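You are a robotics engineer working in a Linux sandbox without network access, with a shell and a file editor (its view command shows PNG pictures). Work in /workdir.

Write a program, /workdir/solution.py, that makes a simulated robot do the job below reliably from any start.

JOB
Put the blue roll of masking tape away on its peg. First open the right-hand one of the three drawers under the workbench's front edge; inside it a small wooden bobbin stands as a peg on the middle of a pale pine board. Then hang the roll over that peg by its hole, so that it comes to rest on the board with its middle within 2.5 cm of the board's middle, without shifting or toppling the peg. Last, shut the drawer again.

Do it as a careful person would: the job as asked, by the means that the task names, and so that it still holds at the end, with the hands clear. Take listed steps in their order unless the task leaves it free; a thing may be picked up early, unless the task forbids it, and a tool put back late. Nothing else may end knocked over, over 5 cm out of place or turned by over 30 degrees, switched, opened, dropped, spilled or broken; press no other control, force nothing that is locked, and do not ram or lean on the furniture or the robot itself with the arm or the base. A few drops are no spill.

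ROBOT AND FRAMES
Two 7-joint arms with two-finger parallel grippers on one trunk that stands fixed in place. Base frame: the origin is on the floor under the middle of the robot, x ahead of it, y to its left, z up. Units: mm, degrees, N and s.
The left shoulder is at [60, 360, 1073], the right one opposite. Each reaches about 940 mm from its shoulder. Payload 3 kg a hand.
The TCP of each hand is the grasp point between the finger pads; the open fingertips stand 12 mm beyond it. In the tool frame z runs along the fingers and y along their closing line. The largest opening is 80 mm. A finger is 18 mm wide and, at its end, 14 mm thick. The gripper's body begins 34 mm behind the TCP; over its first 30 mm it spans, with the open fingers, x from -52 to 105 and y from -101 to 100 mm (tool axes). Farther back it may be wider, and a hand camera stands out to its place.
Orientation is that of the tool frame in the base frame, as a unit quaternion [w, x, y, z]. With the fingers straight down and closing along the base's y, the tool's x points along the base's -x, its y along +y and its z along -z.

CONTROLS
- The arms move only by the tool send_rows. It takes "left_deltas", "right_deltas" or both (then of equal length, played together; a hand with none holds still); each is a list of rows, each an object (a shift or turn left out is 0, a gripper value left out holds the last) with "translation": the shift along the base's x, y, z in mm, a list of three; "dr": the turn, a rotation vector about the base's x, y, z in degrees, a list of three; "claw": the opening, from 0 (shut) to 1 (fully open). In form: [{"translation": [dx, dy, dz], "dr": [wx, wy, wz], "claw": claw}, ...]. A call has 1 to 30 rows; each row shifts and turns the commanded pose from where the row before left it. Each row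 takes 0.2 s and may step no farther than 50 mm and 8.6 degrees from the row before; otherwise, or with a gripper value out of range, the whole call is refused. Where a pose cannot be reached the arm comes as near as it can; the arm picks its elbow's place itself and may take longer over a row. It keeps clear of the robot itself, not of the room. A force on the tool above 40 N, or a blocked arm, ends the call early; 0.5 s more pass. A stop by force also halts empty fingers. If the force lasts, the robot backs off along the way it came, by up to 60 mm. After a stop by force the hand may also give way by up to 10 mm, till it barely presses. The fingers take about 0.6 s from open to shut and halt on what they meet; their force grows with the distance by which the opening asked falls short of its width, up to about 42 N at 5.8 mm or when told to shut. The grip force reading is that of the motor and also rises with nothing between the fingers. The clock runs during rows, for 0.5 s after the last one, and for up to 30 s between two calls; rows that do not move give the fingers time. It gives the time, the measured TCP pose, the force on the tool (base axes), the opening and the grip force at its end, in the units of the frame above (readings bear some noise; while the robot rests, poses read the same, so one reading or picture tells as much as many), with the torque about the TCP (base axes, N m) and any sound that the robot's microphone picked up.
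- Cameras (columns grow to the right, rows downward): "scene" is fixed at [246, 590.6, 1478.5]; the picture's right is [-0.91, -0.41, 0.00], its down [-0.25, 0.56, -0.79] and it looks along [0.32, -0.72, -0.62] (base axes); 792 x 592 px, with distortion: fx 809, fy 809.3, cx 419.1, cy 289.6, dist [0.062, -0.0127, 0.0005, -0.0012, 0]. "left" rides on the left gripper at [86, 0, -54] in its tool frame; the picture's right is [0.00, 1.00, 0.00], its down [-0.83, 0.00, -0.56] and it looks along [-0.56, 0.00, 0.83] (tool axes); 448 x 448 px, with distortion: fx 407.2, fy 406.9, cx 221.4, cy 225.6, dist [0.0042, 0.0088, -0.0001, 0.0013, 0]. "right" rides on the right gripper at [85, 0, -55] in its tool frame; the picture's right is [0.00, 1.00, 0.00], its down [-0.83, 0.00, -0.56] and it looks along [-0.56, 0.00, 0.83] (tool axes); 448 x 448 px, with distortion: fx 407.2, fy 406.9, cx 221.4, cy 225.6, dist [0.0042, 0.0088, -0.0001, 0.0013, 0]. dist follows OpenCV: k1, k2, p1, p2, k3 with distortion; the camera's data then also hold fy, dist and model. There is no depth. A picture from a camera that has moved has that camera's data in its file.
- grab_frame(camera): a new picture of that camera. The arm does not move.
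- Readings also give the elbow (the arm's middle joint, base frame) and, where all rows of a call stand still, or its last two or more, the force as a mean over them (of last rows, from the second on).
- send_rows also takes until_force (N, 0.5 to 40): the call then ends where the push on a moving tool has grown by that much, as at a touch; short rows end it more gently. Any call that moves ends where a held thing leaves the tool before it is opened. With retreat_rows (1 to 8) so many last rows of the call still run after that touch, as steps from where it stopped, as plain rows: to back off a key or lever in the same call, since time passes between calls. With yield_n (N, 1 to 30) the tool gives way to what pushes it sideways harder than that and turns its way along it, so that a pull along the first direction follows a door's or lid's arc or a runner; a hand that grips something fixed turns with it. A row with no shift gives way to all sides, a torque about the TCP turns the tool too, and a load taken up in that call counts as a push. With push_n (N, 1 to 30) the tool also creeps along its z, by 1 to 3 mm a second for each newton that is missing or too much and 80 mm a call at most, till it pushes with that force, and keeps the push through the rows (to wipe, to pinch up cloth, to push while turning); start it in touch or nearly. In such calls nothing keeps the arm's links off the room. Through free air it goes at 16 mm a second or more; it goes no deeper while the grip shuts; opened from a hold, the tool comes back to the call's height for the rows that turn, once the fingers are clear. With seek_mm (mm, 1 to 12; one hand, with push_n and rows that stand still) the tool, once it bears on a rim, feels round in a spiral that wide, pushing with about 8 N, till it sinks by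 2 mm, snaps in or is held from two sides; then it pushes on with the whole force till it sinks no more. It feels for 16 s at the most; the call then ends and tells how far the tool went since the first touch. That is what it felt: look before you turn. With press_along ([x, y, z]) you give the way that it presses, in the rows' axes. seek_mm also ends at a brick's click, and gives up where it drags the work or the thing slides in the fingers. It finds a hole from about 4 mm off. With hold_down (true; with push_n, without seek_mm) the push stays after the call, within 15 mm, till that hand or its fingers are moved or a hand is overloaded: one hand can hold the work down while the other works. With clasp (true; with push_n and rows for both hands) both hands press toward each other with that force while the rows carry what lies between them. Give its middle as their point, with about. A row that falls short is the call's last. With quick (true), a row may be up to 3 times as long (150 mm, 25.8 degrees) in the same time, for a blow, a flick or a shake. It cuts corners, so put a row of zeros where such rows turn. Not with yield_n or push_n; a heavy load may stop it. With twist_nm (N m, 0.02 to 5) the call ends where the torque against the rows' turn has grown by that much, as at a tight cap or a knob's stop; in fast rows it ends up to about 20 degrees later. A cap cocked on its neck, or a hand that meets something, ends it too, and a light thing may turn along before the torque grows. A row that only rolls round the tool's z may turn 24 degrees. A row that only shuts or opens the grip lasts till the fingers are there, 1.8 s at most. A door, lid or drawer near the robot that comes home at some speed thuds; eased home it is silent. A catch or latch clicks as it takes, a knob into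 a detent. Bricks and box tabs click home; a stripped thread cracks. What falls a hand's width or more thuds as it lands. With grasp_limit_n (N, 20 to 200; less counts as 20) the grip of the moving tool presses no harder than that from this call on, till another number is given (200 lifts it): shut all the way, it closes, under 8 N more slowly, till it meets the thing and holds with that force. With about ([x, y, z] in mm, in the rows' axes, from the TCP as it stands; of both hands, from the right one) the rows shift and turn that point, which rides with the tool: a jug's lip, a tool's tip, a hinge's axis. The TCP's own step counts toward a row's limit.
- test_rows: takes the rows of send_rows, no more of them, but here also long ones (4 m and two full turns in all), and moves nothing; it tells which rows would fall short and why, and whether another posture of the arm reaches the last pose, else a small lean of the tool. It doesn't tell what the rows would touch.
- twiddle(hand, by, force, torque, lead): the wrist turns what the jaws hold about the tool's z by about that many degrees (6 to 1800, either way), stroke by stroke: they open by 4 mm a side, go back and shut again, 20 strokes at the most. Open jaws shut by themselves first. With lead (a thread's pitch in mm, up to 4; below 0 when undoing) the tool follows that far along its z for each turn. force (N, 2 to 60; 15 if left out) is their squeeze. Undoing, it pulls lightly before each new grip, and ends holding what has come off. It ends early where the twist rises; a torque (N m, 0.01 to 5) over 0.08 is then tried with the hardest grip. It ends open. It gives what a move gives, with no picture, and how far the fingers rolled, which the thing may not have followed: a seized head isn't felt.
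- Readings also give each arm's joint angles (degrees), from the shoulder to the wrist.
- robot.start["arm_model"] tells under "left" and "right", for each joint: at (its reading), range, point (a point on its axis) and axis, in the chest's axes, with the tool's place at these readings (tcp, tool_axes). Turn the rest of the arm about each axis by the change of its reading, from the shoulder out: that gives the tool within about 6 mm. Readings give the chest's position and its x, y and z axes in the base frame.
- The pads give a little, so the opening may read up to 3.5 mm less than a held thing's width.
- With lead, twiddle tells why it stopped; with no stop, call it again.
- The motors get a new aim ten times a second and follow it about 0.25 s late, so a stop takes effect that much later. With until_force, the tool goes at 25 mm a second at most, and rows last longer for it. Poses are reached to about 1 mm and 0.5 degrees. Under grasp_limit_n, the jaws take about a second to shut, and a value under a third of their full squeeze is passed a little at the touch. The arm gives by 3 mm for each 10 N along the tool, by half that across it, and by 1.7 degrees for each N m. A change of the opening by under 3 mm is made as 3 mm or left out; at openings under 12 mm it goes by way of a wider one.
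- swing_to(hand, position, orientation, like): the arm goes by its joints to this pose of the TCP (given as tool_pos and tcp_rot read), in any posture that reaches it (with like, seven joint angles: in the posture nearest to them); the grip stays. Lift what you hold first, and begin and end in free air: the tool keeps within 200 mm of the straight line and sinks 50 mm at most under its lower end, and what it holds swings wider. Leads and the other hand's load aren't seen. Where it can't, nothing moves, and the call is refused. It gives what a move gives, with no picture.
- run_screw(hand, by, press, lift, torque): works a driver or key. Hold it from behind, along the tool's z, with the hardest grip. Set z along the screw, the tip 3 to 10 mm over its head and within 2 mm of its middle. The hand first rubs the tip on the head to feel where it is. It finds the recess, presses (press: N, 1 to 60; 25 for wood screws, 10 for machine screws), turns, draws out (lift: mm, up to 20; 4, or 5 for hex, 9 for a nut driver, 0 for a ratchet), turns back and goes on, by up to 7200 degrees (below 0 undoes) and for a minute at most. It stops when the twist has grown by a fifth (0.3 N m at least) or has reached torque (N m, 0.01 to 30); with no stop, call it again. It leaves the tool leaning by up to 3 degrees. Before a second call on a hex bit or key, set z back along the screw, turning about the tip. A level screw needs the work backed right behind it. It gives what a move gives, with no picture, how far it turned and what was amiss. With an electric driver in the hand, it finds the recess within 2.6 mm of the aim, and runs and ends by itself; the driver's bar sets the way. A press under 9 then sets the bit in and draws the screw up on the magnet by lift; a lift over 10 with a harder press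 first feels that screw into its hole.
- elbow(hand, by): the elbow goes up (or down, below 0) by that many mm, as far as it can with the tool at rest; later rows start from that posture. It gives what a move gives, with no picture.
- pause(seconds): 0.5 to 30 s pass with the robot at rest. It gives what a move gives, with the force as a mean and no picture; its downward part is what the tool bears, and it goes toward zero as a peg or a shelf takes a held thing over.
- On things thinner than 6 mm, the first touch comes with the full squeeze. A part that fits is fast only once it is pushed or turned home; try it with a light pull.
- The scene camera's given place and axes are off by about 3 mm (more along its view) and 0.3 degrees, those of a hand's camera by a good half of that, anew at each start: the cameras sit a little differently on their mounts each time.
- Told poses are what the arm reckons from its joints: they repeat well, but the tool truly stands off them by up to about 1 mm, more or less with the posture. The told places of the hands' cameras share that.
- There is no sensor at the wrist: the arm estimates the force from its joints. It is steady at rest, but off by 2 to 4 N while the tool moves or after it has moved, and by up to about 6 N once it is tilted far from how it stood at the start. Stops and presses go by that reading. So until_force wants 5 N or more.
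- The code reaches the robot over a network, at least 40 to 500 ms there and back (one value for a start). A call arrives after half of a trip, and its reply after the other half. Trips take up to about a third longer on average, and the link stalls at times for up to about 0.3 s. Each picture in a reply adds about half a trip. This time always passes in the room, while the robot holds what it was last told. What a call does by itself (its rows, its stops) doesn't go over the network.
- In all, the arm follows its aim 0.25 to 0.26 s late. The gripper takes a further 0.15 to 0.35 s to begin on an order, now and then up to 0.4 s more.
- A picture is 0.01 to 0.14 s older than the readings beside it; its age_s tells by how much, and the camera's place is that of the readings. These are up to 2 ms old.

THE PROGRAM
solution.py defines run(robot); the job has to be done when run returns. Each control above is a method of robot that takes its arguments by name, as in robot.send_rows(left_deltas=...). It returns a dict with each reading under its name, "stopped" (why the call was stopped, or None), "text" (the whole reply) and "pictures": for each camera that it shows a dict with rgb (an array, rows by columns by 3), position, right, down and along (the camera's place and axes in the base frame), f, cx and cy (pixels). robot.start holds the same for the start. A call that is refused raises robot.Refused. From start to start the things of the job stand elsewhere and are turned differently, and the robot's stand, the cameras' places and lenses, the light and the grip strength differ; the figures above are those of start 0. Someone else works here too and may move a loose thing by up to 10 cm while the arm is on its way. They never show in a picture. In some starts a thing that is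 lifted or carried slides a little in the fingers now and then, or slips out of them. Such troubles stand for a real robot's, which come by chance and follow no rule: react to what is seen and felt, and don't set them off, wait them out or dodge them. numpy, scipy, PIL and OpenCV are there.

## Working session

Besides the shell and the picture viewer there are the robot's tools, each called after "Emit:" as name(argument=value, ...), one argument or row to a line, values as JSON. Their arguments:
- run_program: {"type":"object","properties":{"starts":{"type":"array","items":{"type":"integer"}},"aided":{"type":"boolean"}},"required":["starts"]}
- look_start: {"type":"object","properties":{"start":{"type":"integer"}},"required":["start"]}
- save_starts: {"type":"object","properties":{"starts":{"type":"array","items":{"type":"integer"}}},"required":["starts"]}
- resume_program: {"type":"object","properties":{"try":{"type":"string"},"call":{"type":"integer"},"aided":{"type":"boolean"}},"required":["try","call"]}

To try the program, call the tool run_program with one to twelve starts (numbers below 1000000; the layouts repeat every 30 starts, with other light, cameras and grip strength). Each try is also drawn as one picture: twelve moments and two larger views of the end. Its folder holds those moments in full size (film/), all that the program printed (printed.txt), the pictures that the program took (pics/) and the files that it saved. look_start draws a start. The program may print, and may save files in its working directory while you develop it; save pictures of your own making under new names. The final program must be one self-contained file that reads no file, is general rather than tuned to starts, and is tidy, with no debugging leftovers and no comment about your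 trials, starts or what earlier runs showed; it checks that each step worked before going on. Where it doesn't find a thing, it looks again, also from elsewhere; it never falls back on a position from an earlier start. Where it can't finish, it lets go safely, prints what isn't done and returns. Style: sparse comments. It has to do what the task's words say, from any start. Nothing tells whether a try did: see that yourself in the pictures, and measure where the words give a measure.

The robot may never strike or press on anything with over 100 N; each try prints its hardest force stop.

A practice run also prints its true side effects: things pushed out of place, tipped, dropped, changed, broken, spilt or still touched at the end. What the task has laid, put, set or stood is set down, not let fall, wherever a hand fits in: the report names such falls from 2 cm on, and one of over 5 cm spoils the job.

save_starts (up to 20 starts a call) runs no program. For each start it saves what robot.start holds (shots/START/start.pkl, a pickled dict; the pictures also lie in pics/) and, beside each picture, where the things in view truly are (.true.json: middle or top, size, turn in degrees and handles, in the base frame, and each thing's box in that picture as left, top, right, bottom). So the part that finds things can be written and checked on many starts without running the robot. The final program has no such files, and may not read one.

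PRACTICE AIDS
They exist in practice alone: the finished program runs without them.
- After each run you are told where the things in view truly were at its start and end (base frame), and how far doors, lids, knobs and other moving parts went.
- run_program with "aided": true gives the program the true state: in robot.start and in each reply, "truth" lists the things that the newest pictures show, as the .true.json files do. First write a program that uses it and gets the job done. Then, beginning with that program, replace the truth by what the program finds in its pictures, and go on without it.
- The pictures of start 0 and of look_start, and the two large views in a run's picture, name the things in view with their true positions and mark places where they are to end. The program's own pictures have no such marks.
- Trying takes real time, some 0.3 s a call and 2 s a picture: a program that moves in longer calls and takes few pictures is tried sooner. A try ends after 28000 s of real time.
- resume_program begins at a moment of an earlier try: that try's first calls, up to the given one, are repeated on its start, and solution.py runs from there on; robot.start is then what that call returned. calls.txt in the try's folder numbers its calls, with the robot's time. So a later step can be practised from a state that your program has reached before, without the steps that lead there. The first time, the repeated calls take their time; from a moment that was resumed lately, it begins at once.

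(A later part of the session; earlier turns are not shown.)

```bash
cd /workdir; cat parts/d_job.py
```

```text
# The job

def comfort(slack, gap):
    return min(slack, 25) + 15 * np.log(np.clip(gap, 1, 20))


def half_height(roll):
    return ROLL_R * np.sin(np.radians(roll.tilt)) + ROLL_H / 2 * abs(roll.R[2, 2])


class Job:
    def __init__(self, robot):
        self.robot = robot
        readings = dict(robot.start)
        self.arms = [Arm(robot, name, readings) for name in ("left", "right")]
        self.bench = self.board = self.peg = self.stray = None
        self.opening, self.friction = 0.0, 20.0
        self.no_room, self.side_views = [], []

    def drawer(self, opening=None):
        return self.bench @ Pose(-X * (self.opening if opening is None else opening))

    def high(self, pose):
        return pose.at_height(self.bench.p[2] + HIGH_Z)

    # Planning and getting about

    def clearance(self, balls, opening=None):
        points, radii = balls[:, :3], balls[:, 3]
        on_bench, in_drawer = self.bench.local(points), self.drawer(opening).local(points)
        boxes = [(points, *STAND),
                 (np.abs(points), [0, 280, 0], [140, 440, 1150]),
                 (on_bench, *TOP),
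                 (on_bench, [300, END_Y, TOP_Z], [900, 1400, TOP_Z + 42]),
                 (in_drawer, [FACE_X, -FACE_Y, FACE_LOW_Z], [INNER_X, FACE_Y, FACE_TOP_Z]),
                 (in_drawer, [FACE_X, INNER_Y, FACE_LOW_Z], [BACK_X, FACE_Y, WALL_Z]),
                 (in_drawer, [FACE_X, -FACE_Y, FACE_LOW_Z], [BACK_X, -INNER_Y, WALL_Z]),
                 (in_drawer, [FACE_X, -INNER_Y, FACE_LOW_Z], [BACK_X, INNER_Y, BOARD_Z]),
                 (in_drawer, [FACE_X, -18, FACE_LOW_Z], [BACK_X, INNER_Y, BLOCKS_Z])]
        if self.peg:
            boxes.append((self.peg.local(points), [-PEG_R, -PEG_R, 0], [PEG_R, PEG_R, PEG_H]))
        return min(gap_to_box(local, radii, low, high) for local, low, high in boxes)

    def raised(self, tool, by):
        """The tool lifted, and drawn back only as far as the top's edge demands."""
        poses = [tool.shifted(by * Z - abs(by) * slope * self.bench.R @ X) for slope in (0, 0.25, 0.5)]
        return max(poses, key=lambda pose: min(self.clearance(hand_balls(pose)), 8))

    def choose(self, ways, arms=None, opening=None, from_here=False, least_gap=7):
        """Of ways given as (cost, key, tool poses), the one an arm follows best: arm, first posture, key."""
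        least_slack = 1 if from_here else 4
        ranked = []
        for cost, key, poses in ways:
            gap = self.clearance(hand_balls(*poses), opening)
            if gap > least_gap:
                ranked.append((comfort(np.inf, gap) - cost, cost, key, poses))
        best, good_enough = None, 0.0
        for (hope, cost, key, poses), arm in product(sorted(ranked, key=lambda way: -way[0]), arms or self.arms):
            good_enough += 0.25 if best else 0
            if best and best[0] + good_enough > hope + 0.5:
                break
            for q in [arm.joints] if from_here else arm.postures(poses[0]):
                passed = arm.follow(q, poses)
                if passed is None:
                    continue
                balls = np.vstack([arm.balls(posture) for posture in passed])
                to_other = gap_to_box(balls[:, :3] * [1, -arm.side, 1], balls[:, 3], *PARKED_HAND)
                slack, gap = arm.slack(passed), min(self.clearance(balls, opening), to_other)
                score = comfort(slack, gap) - cost - (abs(q[2]) + np.abs(q - arm.joints).max()) / 60
                if slack > least_slack and gap > least_gap and (not best or score > best[0]):
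                    best = score, arm, q, key
        if not best:
            raise Trouble("no arm reaches there")
        return best[1:]

    def park(self, arm):
        goal = fingers_down(400, arm.side * 500, 1130)
        if not arm.pose.near(goal, 20, 10):
            arm.swing(arm.postures(goal)[0])

    def begin(self, arm, q):
        self.park(self.arms[arm is self.arms[0]])
        if np.abs(q - arm.joints).max() > 2:
            try:
                arm.swing(q)
            except Trouble:
                self.park(arm)
                arm.swing(q)

    def withdraw(self, arm, lift=0.0):
        """Comes out from under the top and goes up."""
        z = self.bench.local(arm.pose.p)[2]
        if z < HIGH_Z - 10:
            up = self.raised(arm.pose, lift)
            out = up.shifted(-self.bench.R @ X * (max(0, self.bench.local(up.p)[0] + 75) if z < TOP_Z else 0))
            if lift:
                arm.move(up, step=8)
            arm.move(out, self.high(out), step=30)

    def look_from(self, poses, arms=None):
        arm, q, pose = self.choose([(i, pose, [self.high(pose), pose]) for i, pose in enumerate(poses)], arms)
        self.begin(arm, q)
        arm.move(pose)
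        view = arm.look()
        self.withdraw(arm)
        return view

    def look_around(self, places):
        for poses in places:
            try:
                yield self.look_from(poses)
            except Trouble:
                continue

    # Finding things

    def locate_bench(self):
        views = []
        for x, y, inward in ((400, 210, 15), (350, 280, -20), (350, 230, 45), (520, 330, 0)):
            for arm in self.arms:
                arm.try_move(arm.pose.at_height(1180), fingers_down(x, arm.side * y, 1180, -arm.side * inward))
            views = views[-2:] + [arm.look() for arm in self.arms]
            self.bench = find_bench(views)
            if self.bench:
                front = self.look_from([self.bench @ level(0, 0, 0, yaw) @ fingers_down(-160, 0, 190, lean=lean)
                                        for lean in (26, 14) for yaw in (0, -25, 25)])
                self.bench = fit_bench(views + [front], self.bench)[1]
                if self.bench:
                    return
        raise Trouble("the right-hand drawer was not found")

    def check_opening(self):
        """Looks down on the drawer's front; where it is not as reckoned, a second look has to agree."""
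        def over_front():
            for x, y in ((35, 150), (20, 100), (45, 200), (0, 150)):
                x = min(x - self.opening, -120)
                yield [self.bench @ fingers_down(x, -side * y, HIGH_Z, 90 * side) for side in (1, -1)]

        reckoned, last = self.opening, np.inf
        for view in self.look_around(over_front()):
            seen = find_opening(view, self.bench)
            if seen is not None:
                self.opening = reckoned if abs(seen - reckoned) < 14 else max(seen, 0.0)
                if self.opening == reckoned or abs(seen - last) < 8:
                    return
                last = seen
        raise Trouble("the drawer's front was not seen")

    def over(self, thing, yaws=(0, -15, 15)):
        x, y, _ = self.bench.local(thing.p)
        return [self.bench @ level(min(x, -20), y, 0, yaw) @ fingers_down(-75 - 3 * lean, 0, 190, lean=lean)
                for lean in (0, 12, -12) for yaw in yaws]

    def see_peg(self, view):
        board = find_board(view, self.drawer())
        peg = board and find_peg(view, board)
        if peg:
            self.board, self.peg = board, peg
        return bool(peg)

    def over_drawer(self):
        for x, y, z in ((155, 0, HIGH_Z), (190, -90, 240), (190, 90, 240), (90, 0, HIGH_Z)):
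            yield [self.drawer() @ fingers_down(x, y, z, yaw) for yaw in (0, -15, 15)]

    def locate_peg(self):
        if not any(map(self.see_peg, self.look_around(self.over_drawer()))):
            raise Trouble("no upright peg was found in the drawer")

    def survey(self, roll):
        """Makes sure of a roll that does not lie flat on the top by looking at it from two sides."""
        self.side_views = []
        if self.bench.local(roll.p)[2] > TOP_UNDER_Z:
            return Pose(roll.p, self.bench.R).at_height(self.bench.p[2] + TOP_Z + ROLL_H / 2)
        places = (self.over(roll, side * np.array([25, 12, 0])) for side in (-1, 1))
        self.side_views = list(self.look_around(places))
        return find_roll(self.side_views, self.bench, 0.6) if self.side_views else None

    def locate_roll(self, glimpsed):
        over_top = ([self.bench @ fingers_down(-80, y, HIGH_Z + 60, yaw, 10) for yaw in (0, -20, 20)]
                    for y in (0, -220, 220, 440))
        places = (poses for pair in zip(over_top, self.over_drawer()) for poses in pair)
        sightings = (find_roll([view], self.bench, 0.65) for view in self.look_around(places))
        for roll in map(self.survey, filter(None, chain([glimpsed], sightings))):
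            if roll:
                return roll
        raise Trouble("the roll was not found")

    # The drawer: by its handle while that is far enough from the robot, else by its front wall

    def on_handle(self, opening, skew, flip):
        along = turn(Z, skew) @ X
        pitch = turn(Y, np.clip(6 + 0.4 * opening, 6, 34))
        return self.drawer(opening) @ Pose(3 * X, pitch @ np.c_[np.cross(flip * Z, along), flip * Z, along])

    def to_handle(self, *style):
        grip = self.on_handle(self.opening, *style)
        if self.opening < 70:
            near = [self.on_handle(self.opening + gap, *style) for gap in (70, 25)]
        else:
            near = [grip @ Pose(-Z * 30)]
        return [self.high(near[0])] + near + [grip]

    def on_wall(self, opening, y, yaw):
        return self.drawer(opening) @ fingers_down((FACE_X + INNER_X) / 2, y, FACE_TOP_Z - 17, yaw)

    def drag(self, arm, grip, goal, step=10.0, **options):
        """Slides the gripped drawer toward goal, giving way sideways; returns why it was stopped."""
        origin, width = self.opening + self.bench.local(arm.pose.p)[0], arm.width
        for opening in np.linspace(self.opening, goal, int(abs(goal - self.opening) / 65) + 2)[1:]:
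            shift = 0.12 * (arm.force @ self.bench.R) * [0, 1, 1] + X * (self.opening - opening)
            stopped = arm.try_move(Pose(arm.pose.p + self.bench.R @ shift, grip(opening).R), step=step, **options)
            self.opening = origin - self.bench.local(arm.pose.p)[0]
            if arm.width < width / 2:
                raise Trouble("the drawer slipped from the fingers")
            if stopped:
                return stopped
            if abs(shift[0]) > 30:
                self.friction = abs(arm.force @ self.bench.R @ X)
        return None

    def creep(self, arm, grip, goal):
        """Slides the drawer slowly toward goal, until that takes clearly more force than the runners do."""
        applied = np.sign(goal - self.opening) * arm.force @ self.bench.R @ X
        step = max(0.8, abs(goal - self.opening) / 28)
        self.drag(arm, grip, goal, step, until_force=float(np.clip(self.friction + 8 - applied, 5, 40)))

    def slide_by_handle(self, goal):
        ways = [(abs(style[0]) / 5, style,
                 self.to_handle(*style) + [self.on_handle(o, *style) for o in np.linspace(self.opening, goal, 4)])
                for style in ((0, 1), (0, -1), (-20, 1), (20, -1), (-35, 1), (35, -1))]
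        arm, q, style = self.choose(ways, opening=min(goal, self.opening))
        grip = partial(self.on_handle, skew=style[0], flip=style[1])
        wide, *stages = (52, 32, 24, 18, 13) if self.opening < 70 else (36, 18, 13)
        self.begin(arm, q)
        arm.jaws(wide)
        try:
            up, *down = self.to_handle(*style)
            arm.move(up.shifted(-Z * 120))
            arm.move(*down, step=5, until_force=15)
            for width in stages:
                arm.jaws(width)
                arm.ease()
            arm.jaws(0)
            if abs(arm.width - 2 * BAR_R) > 4:
                raise Trouble("the fingers missed the handle")
            if goal:
                self.bench = self.bench.at_height(arm.pose.p[2])
            if self.drag(arm, grip, max(goal, 10)):
                raise Trouble("the drawer sticks")
            if not goal:
                self.creep(arm, grip, -13)
                if self.opening > 5:
                    raise Trouble("the drawer did not come home")
                self.opening = 0.0
        finally:
            arm.ease()
            arm.jaws(wide)
            up, *near, _ = self.to_handle(*style)
            arm.try_move(*near[::-1], step=15)
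            arm.move(up)

    def slide_by_wall(self, goal):
        ways = []
        for y, yaw in product((0, -100, 100), (90, -90)):
            grip = partial(self.on_wall, y=y, yaw=yaw)
            first, last = grip(self.opening), grip(goal)
            ways.append((abs(y) / 50, grip, [self.high(first), first, last, self.high(last)]))
        arm, q, grip = self.choose(ways, opening=min(goal, self.opening))
        self.begin(arm, q)
        arm.jaws(60)
        try:
            arm.move(grip(self.opening).shifted(Z * 40))
            arm.move(grip(self.opening), step=5, until_force=10)
            arm.jaws(38, 33, 28, 0)
            if not 10 < arm.width < 27:
                raise Trouble("the fingers missed the drawer's front")
            if self.drag(arm, grip, min(goal, WIDE_OPEN - 10)):
                raise Trouble("the drawer sticks")
            if goal > WIDE_OPEN - 10:
                self.creep(arm, grip, goal)
        finally:
            arm.ease()
            arm.jaws(60)
            arm.move(self.high(arm.pose))

    def slide_to(self, goal):
        reason = "the drawer did not stay where it was put"
        for _ in range(3):
            try:
                if goal:
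                    if self.opening < HALF_OPEN - 20:
                        self.slide_by_handle(HALF_OPEN)
                    self.slide_by_wall(goal)
                else:
                    if self.opening > HALF_OPEN + 10:
                        self.slide_by_wall(HALF_OPEN)
                    self.slide_by_handle(0)
            except Trouble as trouble:
                reason = trouble
                print(f"Looking at the drawer again: {trouble}.")
            self.check_opening()
            if abs(self.opening - goal) < (12 if goal else 1):
                return
        raise Trouble(reason)

    def open_drawer(self):
        self.locate_bench()
        corners = [[x, side * y, 0] for x, y in ((-BAR_R, POST_Y), (FACE_X, FACE_Y)) for side in (-1, 1)]
        goal = WIDE_OPEN
        while goal > HALF_OPEN and gap_to_box(self.drawer(goal)(corners), 0, *STAND) < 12:
            goal -= 2
        self.slide_to(goal)

    def shut_drawer(self):
        self.board = self.peg = None
        self.slide_to(0)

    # The roll: held by its wall on the side that faces the drawer's middle

    @property
    def grip_side(self):
        return 1 if self.bench.local(self.peg.p)[1] < 0 else -1

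    def on_peg(self):
        """Ends for the roll as (cost, pose); each leaves room for the inner finger beside the peg."""
        x, y, z = self.bench.local(self.peg.p)
        ends = []
        for yaw, short in ((0, 0), (10, 2), (-10, 0), (-21, -3), (21, 3), (21, 8), (21, 13), (30, 13), (21, 16)):
            aside = self.grip_side * min(9, 19 - short)
            end = level(x - short, y + aside, z + ROLL_H / 2, self.grip_side * yaw)
            ends.append((abs(yaw) / 6 + max(short - 3, 0), self.bench @ end))
        return ends

    def on_top(self):
        ends = []
        for y, yaw, slant in product((0, -120, 120), range(-135, 181, 45), (0, -25, 25)):
            end = Pose([80, y, TOP_Z], turn(Z, yaw) @ turn(Y, slant))
            ends.append((abs(y) / 50 + abs(yaw) / 30 + abs(slant) / 3, self.bench @ end.shifted(Z * half_height(end))))
        return ends

    def routes(self, tool, hold, ends):
        """For each end its cost and the tool's poses on a low way there, passing the top's edge well off the peg."""
        def passage(place):
            return TOP_Z + 20 if place[2] > TOP_Z else BOARD_Z + PEG_H + 26

        start, grip = tool @ hold, hold.inverse()
        a = self.bench.local(start.p)
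        lifted = self.raised(tool, passage(a) + half_height(start) - a[2])
        for cost, end in ends:
            b = self.bench.local(end.p)
            places = [[b[0], b[1], passage(b)]]
            if passage(a) != passage(b):
                x = min(a[0], b[0], -ROLL_R - 20)
                y = self.bench.local(self.peg.p)[1] + self.grip_side * 120
                places = [[x, y, passage(a)], [x, y, passage(b)]] + places
            rolls = [Pose(self.bench(place) + Z * half_height(end), end.R) for place in places] + [end]
            yield cost, [lifted] + [roll @ grip for roll in rolls]

    def plan_pick(self, roll, ends, styles, least_gap):
        grips = []
        for side, spin, lean in styles:
            depth = max(7 - abs(lean) / 8, 3)
            hold = fingers_down(0, side * (ROLL_R + HOLE_R) / 2, ROLL_H / 2 - depth, lean=lean).inverse()
            grip = roll @ level(0, 0, 0, spin) @ hold.inverse()
            near = grip @ Pose(-Z * 100)
            if all(norm(grip([-27 * Y, 27 * Y]) - spot).min() > 34 for spot in self.no_room + [self.peg(25 * Z)]):
                cost = abs(lean - 12) / 4
                rank = cost - comfort(0, self.clearance(hand_balls(near, grip)))
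                grips.append((rank, cost, spin, hold, [self.high(near), near, grip]))
        ways = []
        for _, cost, spin, hold, approach in sorted(grips, key=lambda grip: grip[0])[:80]:
            for end_cost, carried in self.routes(approach[-1], hold, ends):
                twist = norm(approach[-1].way_to(carried[-1])[1])
                if twist < 125:
                    ways.append((cost + end_cost + twist / 15, (spin, hold), approach + carried))
        return self.choose(ways, least_gap=least_gap)

    def pick(self, arm, roll, spin, hold):
        """Closes in on the roll, looking again until it lies still, and grips it."""
        planned, gaps = roll, [100, 40]
        grip = level(0, 0, 0, spin) @ hold.inverse()
        arm.jaws(42)
        for _ in range(6):
            arm.move(roll @ grip @ Pose(-Z * gaps[0]), step=25)
            before = roll
            roll = find_roll(self.side_views + [arm.look()], self.bench, 0.6 if self.side_views else 0.75)
            if not roll or not roll.near(planned, 35, 12):
                self.stray = roll
                raise Trouble("the roll is no longer where it was")
            if roll.near(before, 3, 6):
                gaps.pop(0)
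            if not gaps:
                break
        else:
            raise Trouble("the roll does not lie still")
        goal = roll @ grip
        arm.try_move(goal, step=5, until_force=8)
        if not arm.pose.near(goal, 5, 5):
            self.no_room.append(goal(-27 * np.sign(hold.p[1]) * Y))
            raise Trouble("the fingers met something on the way to the roll")
        arm.jaws(28, 0)

    def check_hold(self, arm, hold):
        """The roll's pose in the tool frame, as the hand's camera sees it."""
        roll = arm.width > 10 and find_held_roll(arm.look(), arm.pose @ hold)
        if not roll or roll.local(arm.pose.p)[2] > ROLL_H / 2 + 16:
            raise Trouble("the roll is not in the fingers")
        return arm.pose.inverse() @ roll

    def plan_carry(self, arm, hold, ends):
        ways = [(cost, poses, poses) for cost, poses in self.routes(arm.pose, hold, ends)]
        return self.choose(ways, [arm], from_here=True, least_gap=3)[2]

    def touch_down(self, arm, end):
        arm.try_move(end.shifted(Z * 9), step=4, until_force=7)
        for force in (5, 8):
            stopped = arm.try_move(end.shifted(-Z * 10), step=1, until_force=force)
            if arm.width < 10:
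                raise Trouble("the roll is not in the fingers")
            if not stopped or arm.pose.p[2] < end.p[2] + 6:
                return True
        return False

    def carry(self, arm, hold, ends):
        """Sets the roll down at one of ends, planning anew when it has slid in the fingers."""
        way, first = [], None
        for _ in range(16):
            seen = self.check_hold(arm, hold)
            first = first or seen
            if seen.p[2] > first.p[2] + 10 and self.bench.local(arm.pose.p)[0] > ROLL_R:
                raise Trouble("the roll has slid to the fingertips")
            if not way or not seen.near(hold, 4, 4):
                hold = seen
                way = self.plan_carry(arm, hold, ends)
                while len(way) > 1 and arm.pose.near(way[0], 2, 2):
                    way.pop(0)
            if len(way) > 1:
                arm.move(way.pop(0), step=18)
            elif self.touch_down(arm, way.pop()):
                return
            else:
                break
        raise Trouble("the roll could not be set down")

    def plan_move(self, roll):
        """A grip that takes the roll to the peg or, where there is none, to a handier place on the top."""
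        try:
            styles = product([self.grip_side], range(-90, 91, 15), (0, 12, 22, 28, 33))
            arm, q, (spin, hold) = self.plan_pick(roll, self.on_peg(), styles, least_gap=7)
            self.see_peg(self.look_from(self.over(self.peg), [arm]))
            return arm, q, spin, hold, self.on_peg()
        except Trouble:
            styles = product((1, -1), range(-175, 180, 10), range(-60, 61, 5))
            arm, q, (spin, hold) = self.plan_pick(roll, self.on_top(), styles, least_gap=3)
            return arm, q, spin, hold, self.on_top()

    def move_roll(self, roll, arm, q, spin, hold, ends):
        self.begin(arm, q)
        try:
            self.pick(arm, roll, spin, hold)
            try:
                self.carry(arm, hold, ends)
            except Trouble:
                self.put_back(arm, hold)
                raise
        finally:
            if 5 < arm.width < 30:
                arm.jaws(max(arm.width, 18) + 9)
            self.withdraw(arm, lift=np.clip(BOARD_Z + 70 - self.bench.local(arm.pose.p)[2], 5, 75))

    def put_back(self, arm, hold):
        """Lays a roll that is still held on the top or, failing that, on what is right below it."""
        try:
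            self.carry(arm, hold, self.on_top())
        except Trouble:
            if arm.width > 10:
                arm.try_move(arm.pose.at_height(self.bench.p[2] + FLOOR_Z), step=4, until_force=6)

    def hangs(self, roll):
        x, y, z = self.board.local(roll.p)
        over_peg = norm(self.peg.local(roll.p)[:2]) < HOLE_R
        return over_peg and np.hypot(x, y) < 24 and abs(z - ROLL_H / 2) < 13 and roll.tilt < 6

    def hang_roll(self):
        self.locate_peg()
        roll = find_roll([View(self.robot.grab_frame(camera="scene")["pictures"]["scene"])], self.bench)
        reason = "the roll did not come to rest round the peg"
        for _ in range(12):
            roll, self.stray = self.locate_roll(self.stray or roll), None
            plan = self.plan_move(roll)
            try:
                self.move_roll(roll, *plan)
            except Trouble as trouble:
                reason = trouble
                print(f"Looking for the roll again: {trouble}.")
            view = self.look_from(self.over(self.peg))
            roll = find_roll([view], self.bench)
            if roll and self.hangs(roll):
                peg = find_peg(view, self.board)
                if not peg or not peg.near(self.peg, 8, 180):
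                    print("The peg does not seem to stand where it did.")
                return
            self.see_peg(view)
        raise Trouble(reason)


def run(robot):
    job = Job(robot)
    steps = [("open the drawer", job.open_drawer),
             ("hang the roll on the peg", job.hang_roll),
             ("shut the drawer", job.shut_drawer)]
    for done, (_, step) in enumerate(steps):
        try:
            step()
        except Trouble as trouble:
            print(f"Stopped: {trouble}. Not done: {', '.join(name for name, _ in steps[done:])}.")
            return
    print("The roll hangs on its peg and the drawer is shut.")
```

```bash
cd /workdir; cat parts/b_see.py
```

```text
# Pictures

class View:
    def __init__(self, picture, tool=None, width=0.0):
        self.eye = Pose(picture["position"], np.array([picture[k] for k in ("right", "down", "along")], float).T)
        self.focus = np.array([picture["f"], picture.get("fy", picture["f"])])
        self.middle = np.array([picture["cx"], picture["cy"]])
        self.dist = np.array(picture.get("dist", np.zeros(5)), float)
        self.tones = np.log(cv2.GaussianBlur(np.asarray(picture["rgb"], np.float32), (0, 0), 0.7) + 10)
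        self.slopes = {}
        self.free = np.ones(self.tones.shape[:2], np.uint8)
        if tool is not None:
            for side in (-1, 1):
                finger = product((-12, 12), (side * (width / 2 - 3), side * (width / 2 + 30)), (-35, 15))
                self.paint(self.free, tool(list(finger)), 0)
        red, green, blue = np.moveaxis(self.tones, -1, 0)
        self.blue = np.uint8((blue - red > 0.25) & (blue - green > 0.12))
        sheen = cv2.dilate(self.blue, np.ones((61, 61), np.uint8)) & (blue > red)
        self.telling = self.blue | (self.free > sheen)

    def project(self, points):
        local = self.eye.local(points)
        depth = np.maximum(local[..., 2], 1.0)
        x, y = local[..., 0] / depth, local[..., 1] / depth
        k1, k2, p1, p2, k3 = self.dist
        r2 = x * x + y * y
        bend = r2 * (k1 + r2 * (k2 + r2 * k3))
        warp = np.stack([x * bend + 2 * p1 * x * y + p2 * (r2 + 2 * x * x),
                         y * bend + 2 * p2 * x * y + p1 * (r2 + 2 * y * y)], -1)
        return (np.stack([x, y], -1) + warp * (r2 < 1)[..., None]) * self.focus + self.middle

    def at_height(self, pixels, z):
        lens = np.array([[self.focus[0], 0, self.middle[0]], [0, self.focus[1], self.middle[1]], [0, 0, 1]])
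        flat = cv2.undistortPoints(np.array(pixels, float).reshape(-1, 1, 2), lens, self.dist)[:, 0]
        rays = np.c_[flat, np.ones(len(flat))] @ self.eye.R.T
        return self.eye.p + rays * ((z - self.eye.p[2]) / rays[:, 2:])

    def paint(self, canvas, points, value):
        pixels = np.clip(self.project(points), -4000, 4000)
        cv2.fillConvexPoly(canvas, cv2.convexHull(np.round(pixels * 8).astype(np.int32)), value, shift=3)

    def shows(self, pixels):
        size = np.array(self.free.shape[::-1])
        at = np.clip(pixels, 0, size - 1).astype(int)
        return (pixels > 3).all(-1) & (pixels < size - 4).all(-1) & (self.free[at[..., 1], at[..., 0]] > 0)

    def trace(self, edges, pose, solids=(), shifts=np.zeros(3)):
        """Pixels, normals and weights of a model's edges; what the solids hide has no weight."""
        points = pose(edges[:, :3] + shifts[..., None, :])
        along = edges[:, 3:6] @ pose.R.T
        across = np.cross(along, points - self.eye.p)
        points = points + across / norm(across)[..., None] * edges[:, 6:]
        pixels = self.project(points)
        stride = self.project(points + along / 10) - pixels
        length = norm(stride) + 1e-9
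        seen = self.shows(pixels)
        for low, high in solids:
            local = pose.local(points)
            sight = pose.local(self.eye.p) - local + 1e-9
            a, b = (np.add(low, 1) - local) / sight, (np.add(high, -1) - local) / sight
            seen &= np.maximum(np.minimum(a, b).max(-1), 0) > np.maximum(a, b).min(-1)
        return pixels, stride[..., ::-1] * [1, -1] / length[..., None], seen * np.minimum(2.5 * length, 1)

    def contrast(self, pixels, normals, blur):
        """How steeply the colour changes across, and not along, edges at these pixels."""
        if blur not in self.slopes:
            red, green, blue = np.moveaxis(cv2.GaussianBlur(self.tones, (0, 0), blur), -1, 0)
            layers = np.dstack([(red + green + blue) / 3, red - blue]) * np.hypot(blur, 1.2)
            self.slopes[blur] = np.dstack(np.gradient(layers, axis=(1, 0))).astype(np.float32)
        slopes = cv2.remap(self.slopes[blur], np.clip(pixels, -9, 9999).astype(np.float32), None, cv2.INTER_LINEAR)
        du, dv, nu, nv = slopes[..., :2], slopes[..., 2:], normals[..., :1], normals[..., 1:]
        return np.maximum(norm(du * nu + dv * nv) - 1.5 * norm(du * nv - dv * nu), 0)


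# Edge models: each row holds a point, the step to the next, and an offset sideways to the line of sight.

def line(a, b, spacing=10.0, offset=0.0):
    n = int(norm(np.subtract(b, a)) / spacing) + 1
    return np.c_[np.linspace(a, b, n), np.tile(np.subtract(b, a) / n, (n, 1)), np.full(n, offset)]


def rod(a, b):
    return np.r_[line(a, b, 4, BAR_R), line(a, b, 4, -BAR_R)]


def circle(radius, z, n=48):
    a = np.linspace(0, 2 * np.pi, n, endpoint=False)
    spokes = np.c_[np.cos(a), np.sin(a), 0 * a]
    return np.c_[radius * spokes + z * Z, np.cross(Z, spokes) * 2 * np.pi * radius / n, 0 * a]


def rectangle(x, y):
    corners = [[x, y, 0], [x, -y, 0], [-x, -y, 0], [-x, y, 0], [x, y, 0]]
    return np.vstack([line(a, b, 6) for a, b in zip(corners, corners[1:])])


TOP = ([0, END_Y, TOP_UNDER_Z], [900, 4000, TOP_Z])
OVER_TOP = ([-30, END_Y, TOP_Z - 30], [600, 800, TOP_Z + 80])
OVER_FLOOR = ([-320, -INNER_Y, FLOOR_Z - 15], [70, INNER_Y, TOP_UNDER_Z])
FACE = ([FACE_X, -FACE_Y, FACE_LOW_Z], [FACE_X + 14, FACE_Y, FACE_TOP_Z])
HANDLE = np.vstack([rod([1, -42, 0], [1, 42, 0])] + [rod([13, y, 0], [FACE_X - 3, y, 0]) for y in (-POST_Y, POST_Y)])
RIGHT_END = np.vstack([line([0, END_Y, TOP_Z], end, 6) for end in ([300, END_Y, TOP_Z], [0, END_Y, TOP_UNDER_Z])]
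                      + [line([40, y, FACE_TOP_Z], [40, y, -600]) for y in (-350, -263)])
FRONT = np.vstack([line([0, END_Y, z], [0, 1000, z]) for z in (TOP_Z, TOP_UNDER_Z)]
                  + [line([FACE_X, -FACE_Y, FACE_LOW_Z], [FACE_X, 740, FACE_LOW_Z])]
                  + [line([FACE_X, y, FACE_LOW_Z], [FACE_X, y, FACE_TOP_Z], 6) for y in (-FACE_Y, FACE_Y, 262)])
BENCH = np.r_[HANDLE, RIGHT_END, FRONT]
RIM = np.vstack([line([x, -INNER_Y, z], [x, INNER_Y, z]) for x, z in ((FACE_X, FACE_TOP_Z), (INNER_X, WALL_Z))]
                + [line([INNER_X, side * y, WALL_Z], [BACK_X, side * y, WALL_Z])
                   for side in (-1, 1) for y in (INNER_Y, INNER_Y + 8)])
DRAWER = np.r_[HANDLE, RIM]
BOARD = rectangle(*BOARD_HALF)
PEG = np.r_[circle(PEG_R, PEG_H), circle(PEG_R, 0)[10:39]]
DRUM = np.r_[circle(ROLL_R, ROLL_H / 2), circle(ROLL_R, -ROLL_H / 2)][:, :3]
CORE = circle(CORE_R, ROLL_H / 2)[:, :3]


def grid(xs, ys):
    return np.array(list(product(xs, ys, [0.0])))


def scan(views, edges, pose, shifts, blur, solids=()):
    """The score of the best of these shifts, and the pose shifted by it."""
    scores = 0
    for view in views:
        pixels, normals, weights = view.trace(edges, pose, solids, shifts)
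        contrast = view.contrast(pixels, normals, blur)
        scores = scores + (weights * (contrast / (contrast + 0.05) - 0.2)).sum(-1)
    return scores.max(), pose @ Pose(shifts[scores.argmax()])


def nearest_edges(view, edges, pose, solids, reach):
    steps = np.arange(-reach, reach + 0.1, 0.25)[:, None]
    pixels, normals, weights = view.trace(edges, pose, solids)
    contrast = view.contrast(pixels + steps[..., None] * normals, normals, 1.0)
    peaks = contrast * (contrast > np.roll(contrast, 1, 0)) * (contrast >= np.roll(contrast, -1, 0))
    peaks[[0, -1]] = 0
    quality = peaks / (peaks + 0.02)
    best = (quality * np.exp(-0.5 * (steps / reach) ** 2)).argmax(0)
    return pixels + steps[best] * normals, normals, weights, quality[best, range(len(best))]


def snap(views, edges, pose, loose, reaches, solids=()):
    """Fits pose to the nearest edges; its x, y, z and yaw may give by about loose.

    Also gives, for each edge sample, how much of it was in view and how much was matched.
    """
    def misses(change):
        pixels = np.array([view.trace(edges, pose @ level(*change))[0] for view in views])
        return ((pixels - targets) * normals).sum(-1)

    best, stiffness = np.zeros(4), np.diag(np.power(loose, -2.0))
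    for reach in reaches:
        found = [nearest_edges(view, edges, pose @ level(*best), solids, reach) for view in views]
        targets, normals, weights, quality = map(np.array, zip(*found))
        for _ in range(3):
            miss = misses(best)
            slope = np.stack([misses(best + step / 10) - miss for step in np.eye(4)], -1).reshape(-1, 4) * 10
            pull = slope.T * (weights * quality ** 2 / (1 + (3 * miss / reach) ** 2)).ravel() / 10
            best = best - np.linalg.solve(pull @ slope + stiffness, pull @ miss.ravel() + stiffness @ best)
    matched = weights * (quality > 0.4) * (np.abs(misses(best)) < 2.5)
    return pose @ level(*best), weights.sum(0), matched.sum(0)


def convincing(seen, matched, least):
    return matched.sum() > max(least, 0.55 * seen.sum())


def long_lines(view):
    grey = np.clip((cv2.GaussianBlur(view.tones, (0, 0), 1.2) - 2.3) * 78, 0, 255).astype(np.uint8)
    outline = cv2.Canny(grey, 12, 30, L2gradient=True) * view.free
    for _ in range(6):
        lines = cv2.HoughLines(outline, 1.5, np.pi / 720, 70)
        if lines is None:
            return
        rho, theta = lines.reshape(-1, 2)[0]
        pixels = np.argwhere(outline)[:, ::-1]
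        pixels = pixels[np.abs(pixels @ [np.cos(theta), np.sin(theta)] - rho) < 2.5]
        outline[pixels[:, 1], pixels[:, 0]] = 0
        yield pixels.mean(0) + np.outer([-50, 50], np.linalg.eigh(np.cov(pixels.T))[1][:, 1])


def fit_bench(views, guess):
    """A score and the bench frame near guess; no frame unless the handle and the right end both show."""
    pose, seen, matched = snap(views, BENCH, guess, (30, 30, 30, 5), (10, 6, 4, 4), [TOP])
    parts = np.s_[:len(HANDLE)], np.s_[len(HANDLE):-len(FRONT)]
    sure = all(convincing(seen[part], matched[part], 25) for part in parts)
    return (matched - 0.35 * seen).sum(), pose if sure else None


def find_bench(views):
    """Tries each long line as the top's front edge and slides the bench along it."""
    fronts = []
    for view in views:
        for ends in long_lines(view):
            low, high = (view.at_height(ends, z) - TOP_Z * Z for z in TOP_HEIGHTS)
            dx, dy, _ = low[1] - low[0]
            frame = level(0, 0, 0, np.degrees(np.arctan(-dx / (dy + 1e-9))))
            shifts = np.linspace(frame.local(low[0]), frame.local(high[0]), 40)
            shifts[:, 1] = frame.local(view.eye.p)[1] - 250
            fronts.append(scan(views, FRONT, frame, shifts, 2.0))
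    fits = [(0, None)]
    for _, pose in sorted(fronts, key=lambda front: -front[0])[:5]:
        pose = pose @ Pose(Y * (pose.local(np.zeros(3))[1] - 1000))
        fits.append(fit_bench(views, scan(views, BENCH, pose, grid([0], range(0, 2000, 4)), 2.5, [TOP])[1]))
    return max(fits, key=lambda fit: fit[0])[1]


def find_opening(view, bench):
    def solids(opening):
        return [FACE, np.add(TOP, X * opening)]

    sideways = grid([0], (-4, 0, 4))
    opening = max(range(-10, 370, 2),
                  key=lambda o: scan([view], DRAWER, bench @ Pose(-X * o), sideways, 1.5, solids(o))[0])
    pose, seen, matched = snap([view], DRAWER, bench @ Pose(-X * opening), (10, 5, 2, 0.5), (5, 3, 3), solids(opening))
    if convincing(seen, matched, 40) and convincing(seen[:len(HANDLE)], matched[:len(HANDLE)], 30):
        return -bench.local(pose.p)[0]
    return None


def find_board(view, drawer):
    """The middle of the board's top."""
    places = grid(range(140, 400, 3), range(-165, 166, 3))
    _, pose = scan([view], np.r_[BOARD, PEG[::3]], drawer @ Pose(Z * BOARD_Z), places, 2.5)
    pose, seen, matched = snap([view], BOARD, pose, (10, 10, 3, 5), (8, 4, 4))
    return pose if convincing(seen, matched, 50) else None


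def find_peg(view, board):
    """The middle of the upright peg's foot."""
    _, pose = scan([view], PEG, board, grid(range(-30, 31), range(-30, 31)), 1.5)
    pose, seen, matched = snap([view], PEG, pose, (5, 5, 0.1, 0.1), (3, 3))
    return pose if convincing(seen, matched, 15) else None


def overlap(view, roll):
    """How well a roll at this pose accounts for the blue round it, from 0 to 1."""
    shape = np.zeros_like(view.free)
    view.paint(shape, roll(DRUM), 1)
    height = roll.local(view.eye.p)[2]
    if abs(height) > ROLL_H / 2:
        view.paint(shape, roll(CORE * np.sign(height)), 0)
    shape &= view.telling
    x, y, w, h = cv2.boundingRect(shape)
    near = np.s_[max(y - h // 2, 0):y + h + h // 2, max(x - w // 2, 0):x + w + w // 2]
    return np.count_nonzero(shape & view.blue) / (np.count_nonzero((shape | view.blue)[near]) + 60)


def fit_roll(views, guess, loose):
    """The overlap and the roll's pose near guess; x, y, z and the two tilts may give by about loose."""
    spread = np.diag(loose)[np.nonzero(loose)]

    def posed(v):
        change = v @ spread
        return guess @ Pose(change[:3], turn(Y, change[4]) @ turn(X, change[3]))

    def match(v):
        return np.mean([overlap(view, posed(v)) for view in views])

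    best = np.zeros(len(spread))
    for size in (1.0, -0.5, 0.3, -0.15):
        options = {"initial_simplex": np.r_[[best], best + size * np.eye(len(best))], "xatol": 0.01, "fatol": 2e-4}
        best = minimize(lambda v: 0.002 * v @ v - match(v), best, method="Nelder-Mead", options=options).x
    return match(best), posed(best)


def find_roll(views, bench, least=0.75):
    """The roll's middle, with z along its axis and out of the face that a hand can get at."""
    _, _, stats, middles = cv2.connectedComponentsWithStats(views[0].blue)
    areas = stats[1:, cv2.CC_STAT_AREA]
    blobs = middles[1:][np.argsort(-areas)[:min(3, np.count_nonzero(areas > 500))]]
    heights = bench.p[2] + ROLL_H / 2 + np.array([TOP_Z, BLOCKS_Z, BOARD_Z, FLOOR_Z])
    guesses = [(z, np.eye(3)) for z in heights]
    guesses += [(heights[1], turn(axis, tilt)) for axis in (Y, X) for tilt in (30, -30, 90, -60, 60)]
    best, roll = least, None
    for (z, tilt), blob in product(guesses, blobs):
        _, rough = fit_roll(views, Pose(views[0].at_height(blob, z)[0], bench.R @ tilt), (30, 30, 0, 0, 0))
        match, fit = fit_roll(views, rough, (20, 20, 20, 15, 15))
        if match > best and any(gap_to_box(bench.local([fit.p]), 0, *room) < 0 for room in (OVER_TOP, OVER_FLOOR)):
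            best, roll = match, fit
        if best > 0.95:
            break
    if not roll:
        return None
    z = heights[np.abs(heights - roll.p[2]).argmin()]
    if len(views) == 1 and roll.tilt < 5 and abs(z - roll.p[2]) < max(8, norm(roll.p - views[0].eye.p) / 22):
        return Pose(views[0].at_height(views[0].project(roll.p), z)[0], bench.R)
    axis = roll.R @ Z * np.sign(roll.R @ Z @ bench.R @ (2 * Z - X))
    return Pose(roll.p, Rotation.from_quat(np.r_[np.cross(Z, axis), 1 + axis[2]]).as_matrix() @ bench.R)


def find_held_roll(view, guess):
    fits = [(0.75, None)]
    for sunk, tilt in ((0, 0), (12, 0), (0, -30), (0, 30), (0, -60), (0, 60)):
        match, roll = fit_roll([view], guess @ Pose(-Z * sunk, turn(Y, tilt)), (5, 4, 6, 4, 10))
        fits.append((match - norm(guess.way_to(roll)).sum() / 1000, roll))
        if fits[-1][0] > 0.95:
            break
    return max(fits, key=lambda fit: fit[0])[1]
```

```bash
cd /workdir; cat runs/014_start47/printed.txt; cat runs/014_start47/moves.txt | cut -c1-250
```

```text
DROP at row 2
Looking at the drawer again: the fingers missed the handle.
Looking at the drawer again: the fingers missed the handle.
Looking at the drawer again: the fingers missed the handle.
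Stopped: the fingers missed the handle. Not done: open the drawer, hang the roll on the peg, shut the drawer.
2.3 left locate_bench<open_drawer [ 400.3  209.5 1179.3] F [ 0.9 -0.7  0.4] w 80.0 q [ 13. -35.   9. 135.   5.  79.   4.] 
4.1 right locate_bench<open_drawer [ 400.3 -210.  1180.1] F [-0.2 -0.3 -0.3] w 80.0 q [ 16. -34.   6. 135.   4.  79.   5.] 
   picture 0 locate_bench left tape [845.0, 183.0, 880.0] 0 drawer 0.0 peg None
   picture 1 locate_bench right tape [845.0, 183.0, 880.0] 0 drawer 0.0 peg None
   find_bench [665.4  24.1 723.6] yaw 2.0 tilt 0.0 (1.8 s)
9.0 left park<begin [ 399.7  500.  1129.6] F [ 0.5 -0.5  1. ] w 80.0 q [-22. -34.   0. 143.  -0.  71. -22.] 
11.3 right begin<locate_bench [ 504.4   18.3 1050.4] F [-0.5 -0.8  0. ] w 80.0 q [ 38.  -0.   5. 128. -29.  36.  62.] 
12.9 right locate_bench<open_drawer [505.5  18.6 913.6] F [-0.4 -0.3  1. ] w 80.0 q [ 43.  15.  -3. 130. -47.  20.  80.] 
   picture 2 locate_bench right tape [845.0, 183.0, 880.0] 0 drawer 0.0 peg None
15.4 right withdraw<locate_bench [ 505.9   18.3 1051.3] F [-0.5 -0.5 -2.5] w 80.0 q [ 41.   0.   2. 128. -30.  36.  62.] 
18.0 right begin<slide_by_handle [ 598.6   22.  1049.7] F [ 0.3 -0.3 -0.6] w 80.0 q [ 39.  10.  -2. 119. -89.  28.  20.] 
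19.4 right jaws<slide_by_handle [ 598.4   22.3 1050.1] F [ 0.1 -0.3 -0.7] w 52.0 q [ 39.  10.  -2. 119. -89.  28.  20.] 
21.0 right slide_by_handle<slide_to [599.   22.  930.8] F [ 0.1  0.3 -1.2] w 52.0 q [  39.   22.   -2.  117. -107.   30.   42.] 
27.9 right slide_by_handle<slide_to [598.6  21.2 782.7] F [-0.4  0.2  0.7] w 52.0 q [  41.   41.   -2.  110. -121.   35.   60.] 
33.9 right slide_by_handle<slide_to [668.5  24.8 724.7] F [-1.6  0.2 -1.7] w 52.0 q [  45.   62.   -5.   95. -135.   64.   77.] 
35.3 right jaws<slide_by_handle [668.5  24.7 724.7] F [-1.7  0.2 -1.7] w 32.0 q [  45.   62.   -5.   95. -135.   64.   77.] 
36.7 right jaws<slide_by_handle [668.5  24.4 724.6] F [-1.4  0.2 -1.7] w 24.0 q [  45.   62.   -5.   95. -135.   64.   77.] 
37.9 right jaws<slide_by_handle [668.6  24.4 724.7] F [-1.4  0.2 -1.4] w 18.0 q [  45.   62.   -5.   95. -135.   64.   77.] 
39.1 right jaws<slide_by_handle [669.4  24.5 726.2] F [-0.3  0.8  1.9] w 13.8 q [  45.   62.   -5.   95. -135.   64.   77.] 
40.5 right jaws<slide_by_handle [672.3  24.1 726.1] F [5.7 2.4 1.7] w 0.0 q [  45.   62.   -5.   95. -135.   64.   77.] 
42.5 right jaws<slide_by_handle [672.2  24.3 725.9] F [-1.3  1.   0.3] w 51.5 q [  45.   62.   -5.   94. -135.   63.   77.] 
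44.5 right slide_by_handle<slide_to [595.1  22.  721.5] F [ 0.6  0.  -0.4] w 51.5 q [  40.   50.   -0.  105. -125.   38.   65.] 
47.3 right slide_by_handle<slide_to [ 599.3   22.  1050.7] F [-0.1  0.4 -2.5] w 51.5 q [ 37.  10.   0. 119. -90.  28.  21.] 
50.5 right begin<check_opening [ 550.7 -130.1 1050.5] F [ 0.7 -1.1 -1.3] w 51.5 q [ 25.   0.   0. 121.   0.  58. -67.] 
51.5 right check_opening<slide_to [ 551.  -130.2 1049.7] F [ 0.4 -1.1 -0.6] w 51.5 q [ 25.   0.   0. 122.  -0.  58. -67.] 
   picture 3 check_opening right tape [845.0, 183.0, 880.0] 0 drawer 0.3 peg None
   find_opening None (0.1 s)
54.1 right begin<check_opening [ 549.2  -80.2 1050. ] F [-1.  -1.4  0.3] w 51.5 q [ 27.   4.   3. 117.  -0.  59. -62.] 
55.1 right check_opening<slide_to [ 549.2  -80.2 1050. ] F [-1.  -1.4  0.4] w 51.5 q [ 27.   4.   3. 117.  -0.  59. -62.] 
   picture 4 check_opening right tape [845.0, 183.0, 880.0] 0 drawer 0.3 peg None
   find_opening 0.7126544205850818 (0.1 s)
59.1 right begin<slide_by_handle [ 598.2   21.2 1050.3] F [-0.6 -0.8 -0.8] w 51.5 q [ 37.  10.   0. 119. -89.  29.  20.] 
60.1 right jaws<slide_by_handle [ 598.3   21.1 1050.3] F [-0.6 -0.8 -0.9] w 51.5 q [ 37.  10.   0. 119. -89.  29.  20.] 
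62.1 right slide_by_handle<slide_to [599.   22.3 929.5] F [ 0.2 -0.6 -0.2] w 51.5 q [  40.   23.   -3.  117. -107.   30.   42.] 
68.9 right slide_by_handle<slide_to [598.5  21.6 782.5] F [-0.5  1.2  0.1] w 51.5 q [  40.   41.   -1.  110. -121.   36.   60.] 
74.9 right slide_by_handle<slide_to [669.   25.  724.1] F [-0.6  0.3 -1.1] w 51.5 q [  46.   62.   -5.   95. -134.   64.   77.] 
76.3 right jaws<slide_by_handle [669.   24.9 723.9] F [-0.4  0.5 -0.9] w 31.5 q [  46.   62.   -5.   95. -134.   64.   77.] 
77.5 right jaws<slide_by_handle [669.   24.9 723.9] F [-0.4  0.6 -0.9] w 23.5 q [  46.   62.   -5.   95. -134.   64.   77.] 
78.9 right jaws<slide_by_handle [669.1  24.9 724.3] F [-0.1  0.7  0.6] w 18.0 q [  46.   62.   -5.   95. -134.   64.   77.] 
80.3 right jaws<slide_by_handle [669.8  25.2 725.8] F [0.2 0.9 2.3] w 13.8 q [  46.   62.   -5.   95. -134.   64.   77.] 
81.7 right jaws<slide_by_handle [671.9  24.8 725.6] F [5.7 0.9 1.8] w 0.0 q [  46.   62.   -6.   94. -134.   64.   77.] 
84.5 right jaws<slide_by_handle [671.8  26.  725. ] F [ 0.4  0.2 -1. ] w 51.5 q [  46.   62.   -5.   94. -134.   63.   77.] 
86.3 right slide_by_handle<slide_to [595.4  22.1 722.1] F [0.8 0.4 0.2] w 51.5 q [  40.   50.   -0.  105. -125.   38.   66.] 
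89.1 right slide_by_handle<slide_to [ 598.3   21.1 1049.6] F [ 1.2  0.6 -1.5] w 51.5 q [ 37.  10.   0. 119. -89.  28.  20.] 
92.3 right begin<check_opening [ 550.4 -130.2 1049.9] F [ 0.  -1.1 -0.9] w 51.5 q [ 25.   0.   0. 122.  -0.  58. -67.] 
93.3 right check_opening<slide_to [ 551.5 -129.4 1050.4] F [-1.  -1.3 -1.3] w 51.5 q [ 25.   0.   0. 121.   0.  59. -67.] 
   picture 5 check_opening right tape [845.0, 183.0, 880.0] 0 drawer 0.6 peg None
   find_opening 0.6650940473984281 (0.1 s)
97.1 right begin<slide_by_handle [ 598.6   22.7 1050.2] F [ 1.1 -0.3 -1.2] w 51.5 q [ 36.  10.   2. 119. -89.  29.  21.] 
98.1 right jaws<slide_by_handle [ 598.8   22.3 1050.4] F [ 1.1 -0.4 -1.3] w 51.5 q [ 36.  10.   2. 119. -89.  29.  21.] 
99.8 right slide_by_handle<slide_to [598.5  21.3 930.8] F [ 0.7 -1.2 -0.1] w 51.5 q [  40.   22.   -3.  117. -107.   30.   42.] 
106.6 right slide_by_handle<slide_to [598.   21.5 783. ] F [-0.1  0.6 -0.1] w 51.5 q [  40.   41.   -1.  110. -121.   35.   60.] 
112.6 right slide_by_handle<slide_to [668.1  24.2 724.3] F [-1.  -0.2 -1.6] w 51.5 q [  46.   62.   -6.   95. -134.   63.   76.] 
114.0 right jaws<slide_by_handle [668.4  24.4 723.8] F [-0.7 -0.1 -1.2] w 31.5 q [  46.   62.   -6.   95. -134.   63.   76.] 
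115.4 right jaws<slide_by_handle [668.4  24.4 723.8] F [-0.8  0.  -1.1] w 23.5 q [  46.   62.   -6.   95. -134.   63.   76.] 
116.8 right jaws<slide_by_handle [668.7  24.5 724.3] F [ 0.  -0.3  0.2] w 18.0 q [  46.   62.   -6.   95. -134.   63.   76.] 
118.1 right jaws<slide_by_handle [669.5  24.7 725.9] F [1.  0.  2.3] w 14.0 q [  46.   62.   -6.   95. -134.   63.   77.] 
119.5 right jaws<slide_by_handle [671.5  24.1 725.3] F [5.1 0.3 1.6] w 0.0 q [  46.   62.   -6.   94. -134.   63.   76.] 
121.5 right jaws<slide_by_handle [671.5  24.  725.4] F [ 0.8 -0.7 -1.7] w 52.0 q [  46.   62.   -6.   94. -134.   63.   76.] 
123.3 right slide_by_handle<slide_to [595.6  22.8 720.6] F [-0.6 -0.7 -0.3] w 52.0 q [  40.   50.   -1.  105. -125.   38.   66.] 
126.1 right slide_by_handle<slide_to [ 599.1   21.2 1049.7] F [-0.3  0.7 -0.7] w 52.0 q [ 38.  10.  -0. 119. -89.  29.  21.] 
129.3 right begin<check_opening [ 550.7 -129.8 1050. ] F [-0.5 -0.5 -0.6] w 52.0 q [ 26.   0.  -0. 121.   0.  58. -67.] 
130.3 right check_opening<slide_to [ 550.8 -129.8 1049.9] F [-0.5 -0.8 -0.5] w 52.0 q [ 26.   0.  -0. 121.   0.  58. -67.] 
   picture 6 check_opening right tape [845.0, 183.0, 880.0] 0 drawer 1.2 peg None
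   find_opening 1.2654963514833923 (0.1 s)
```

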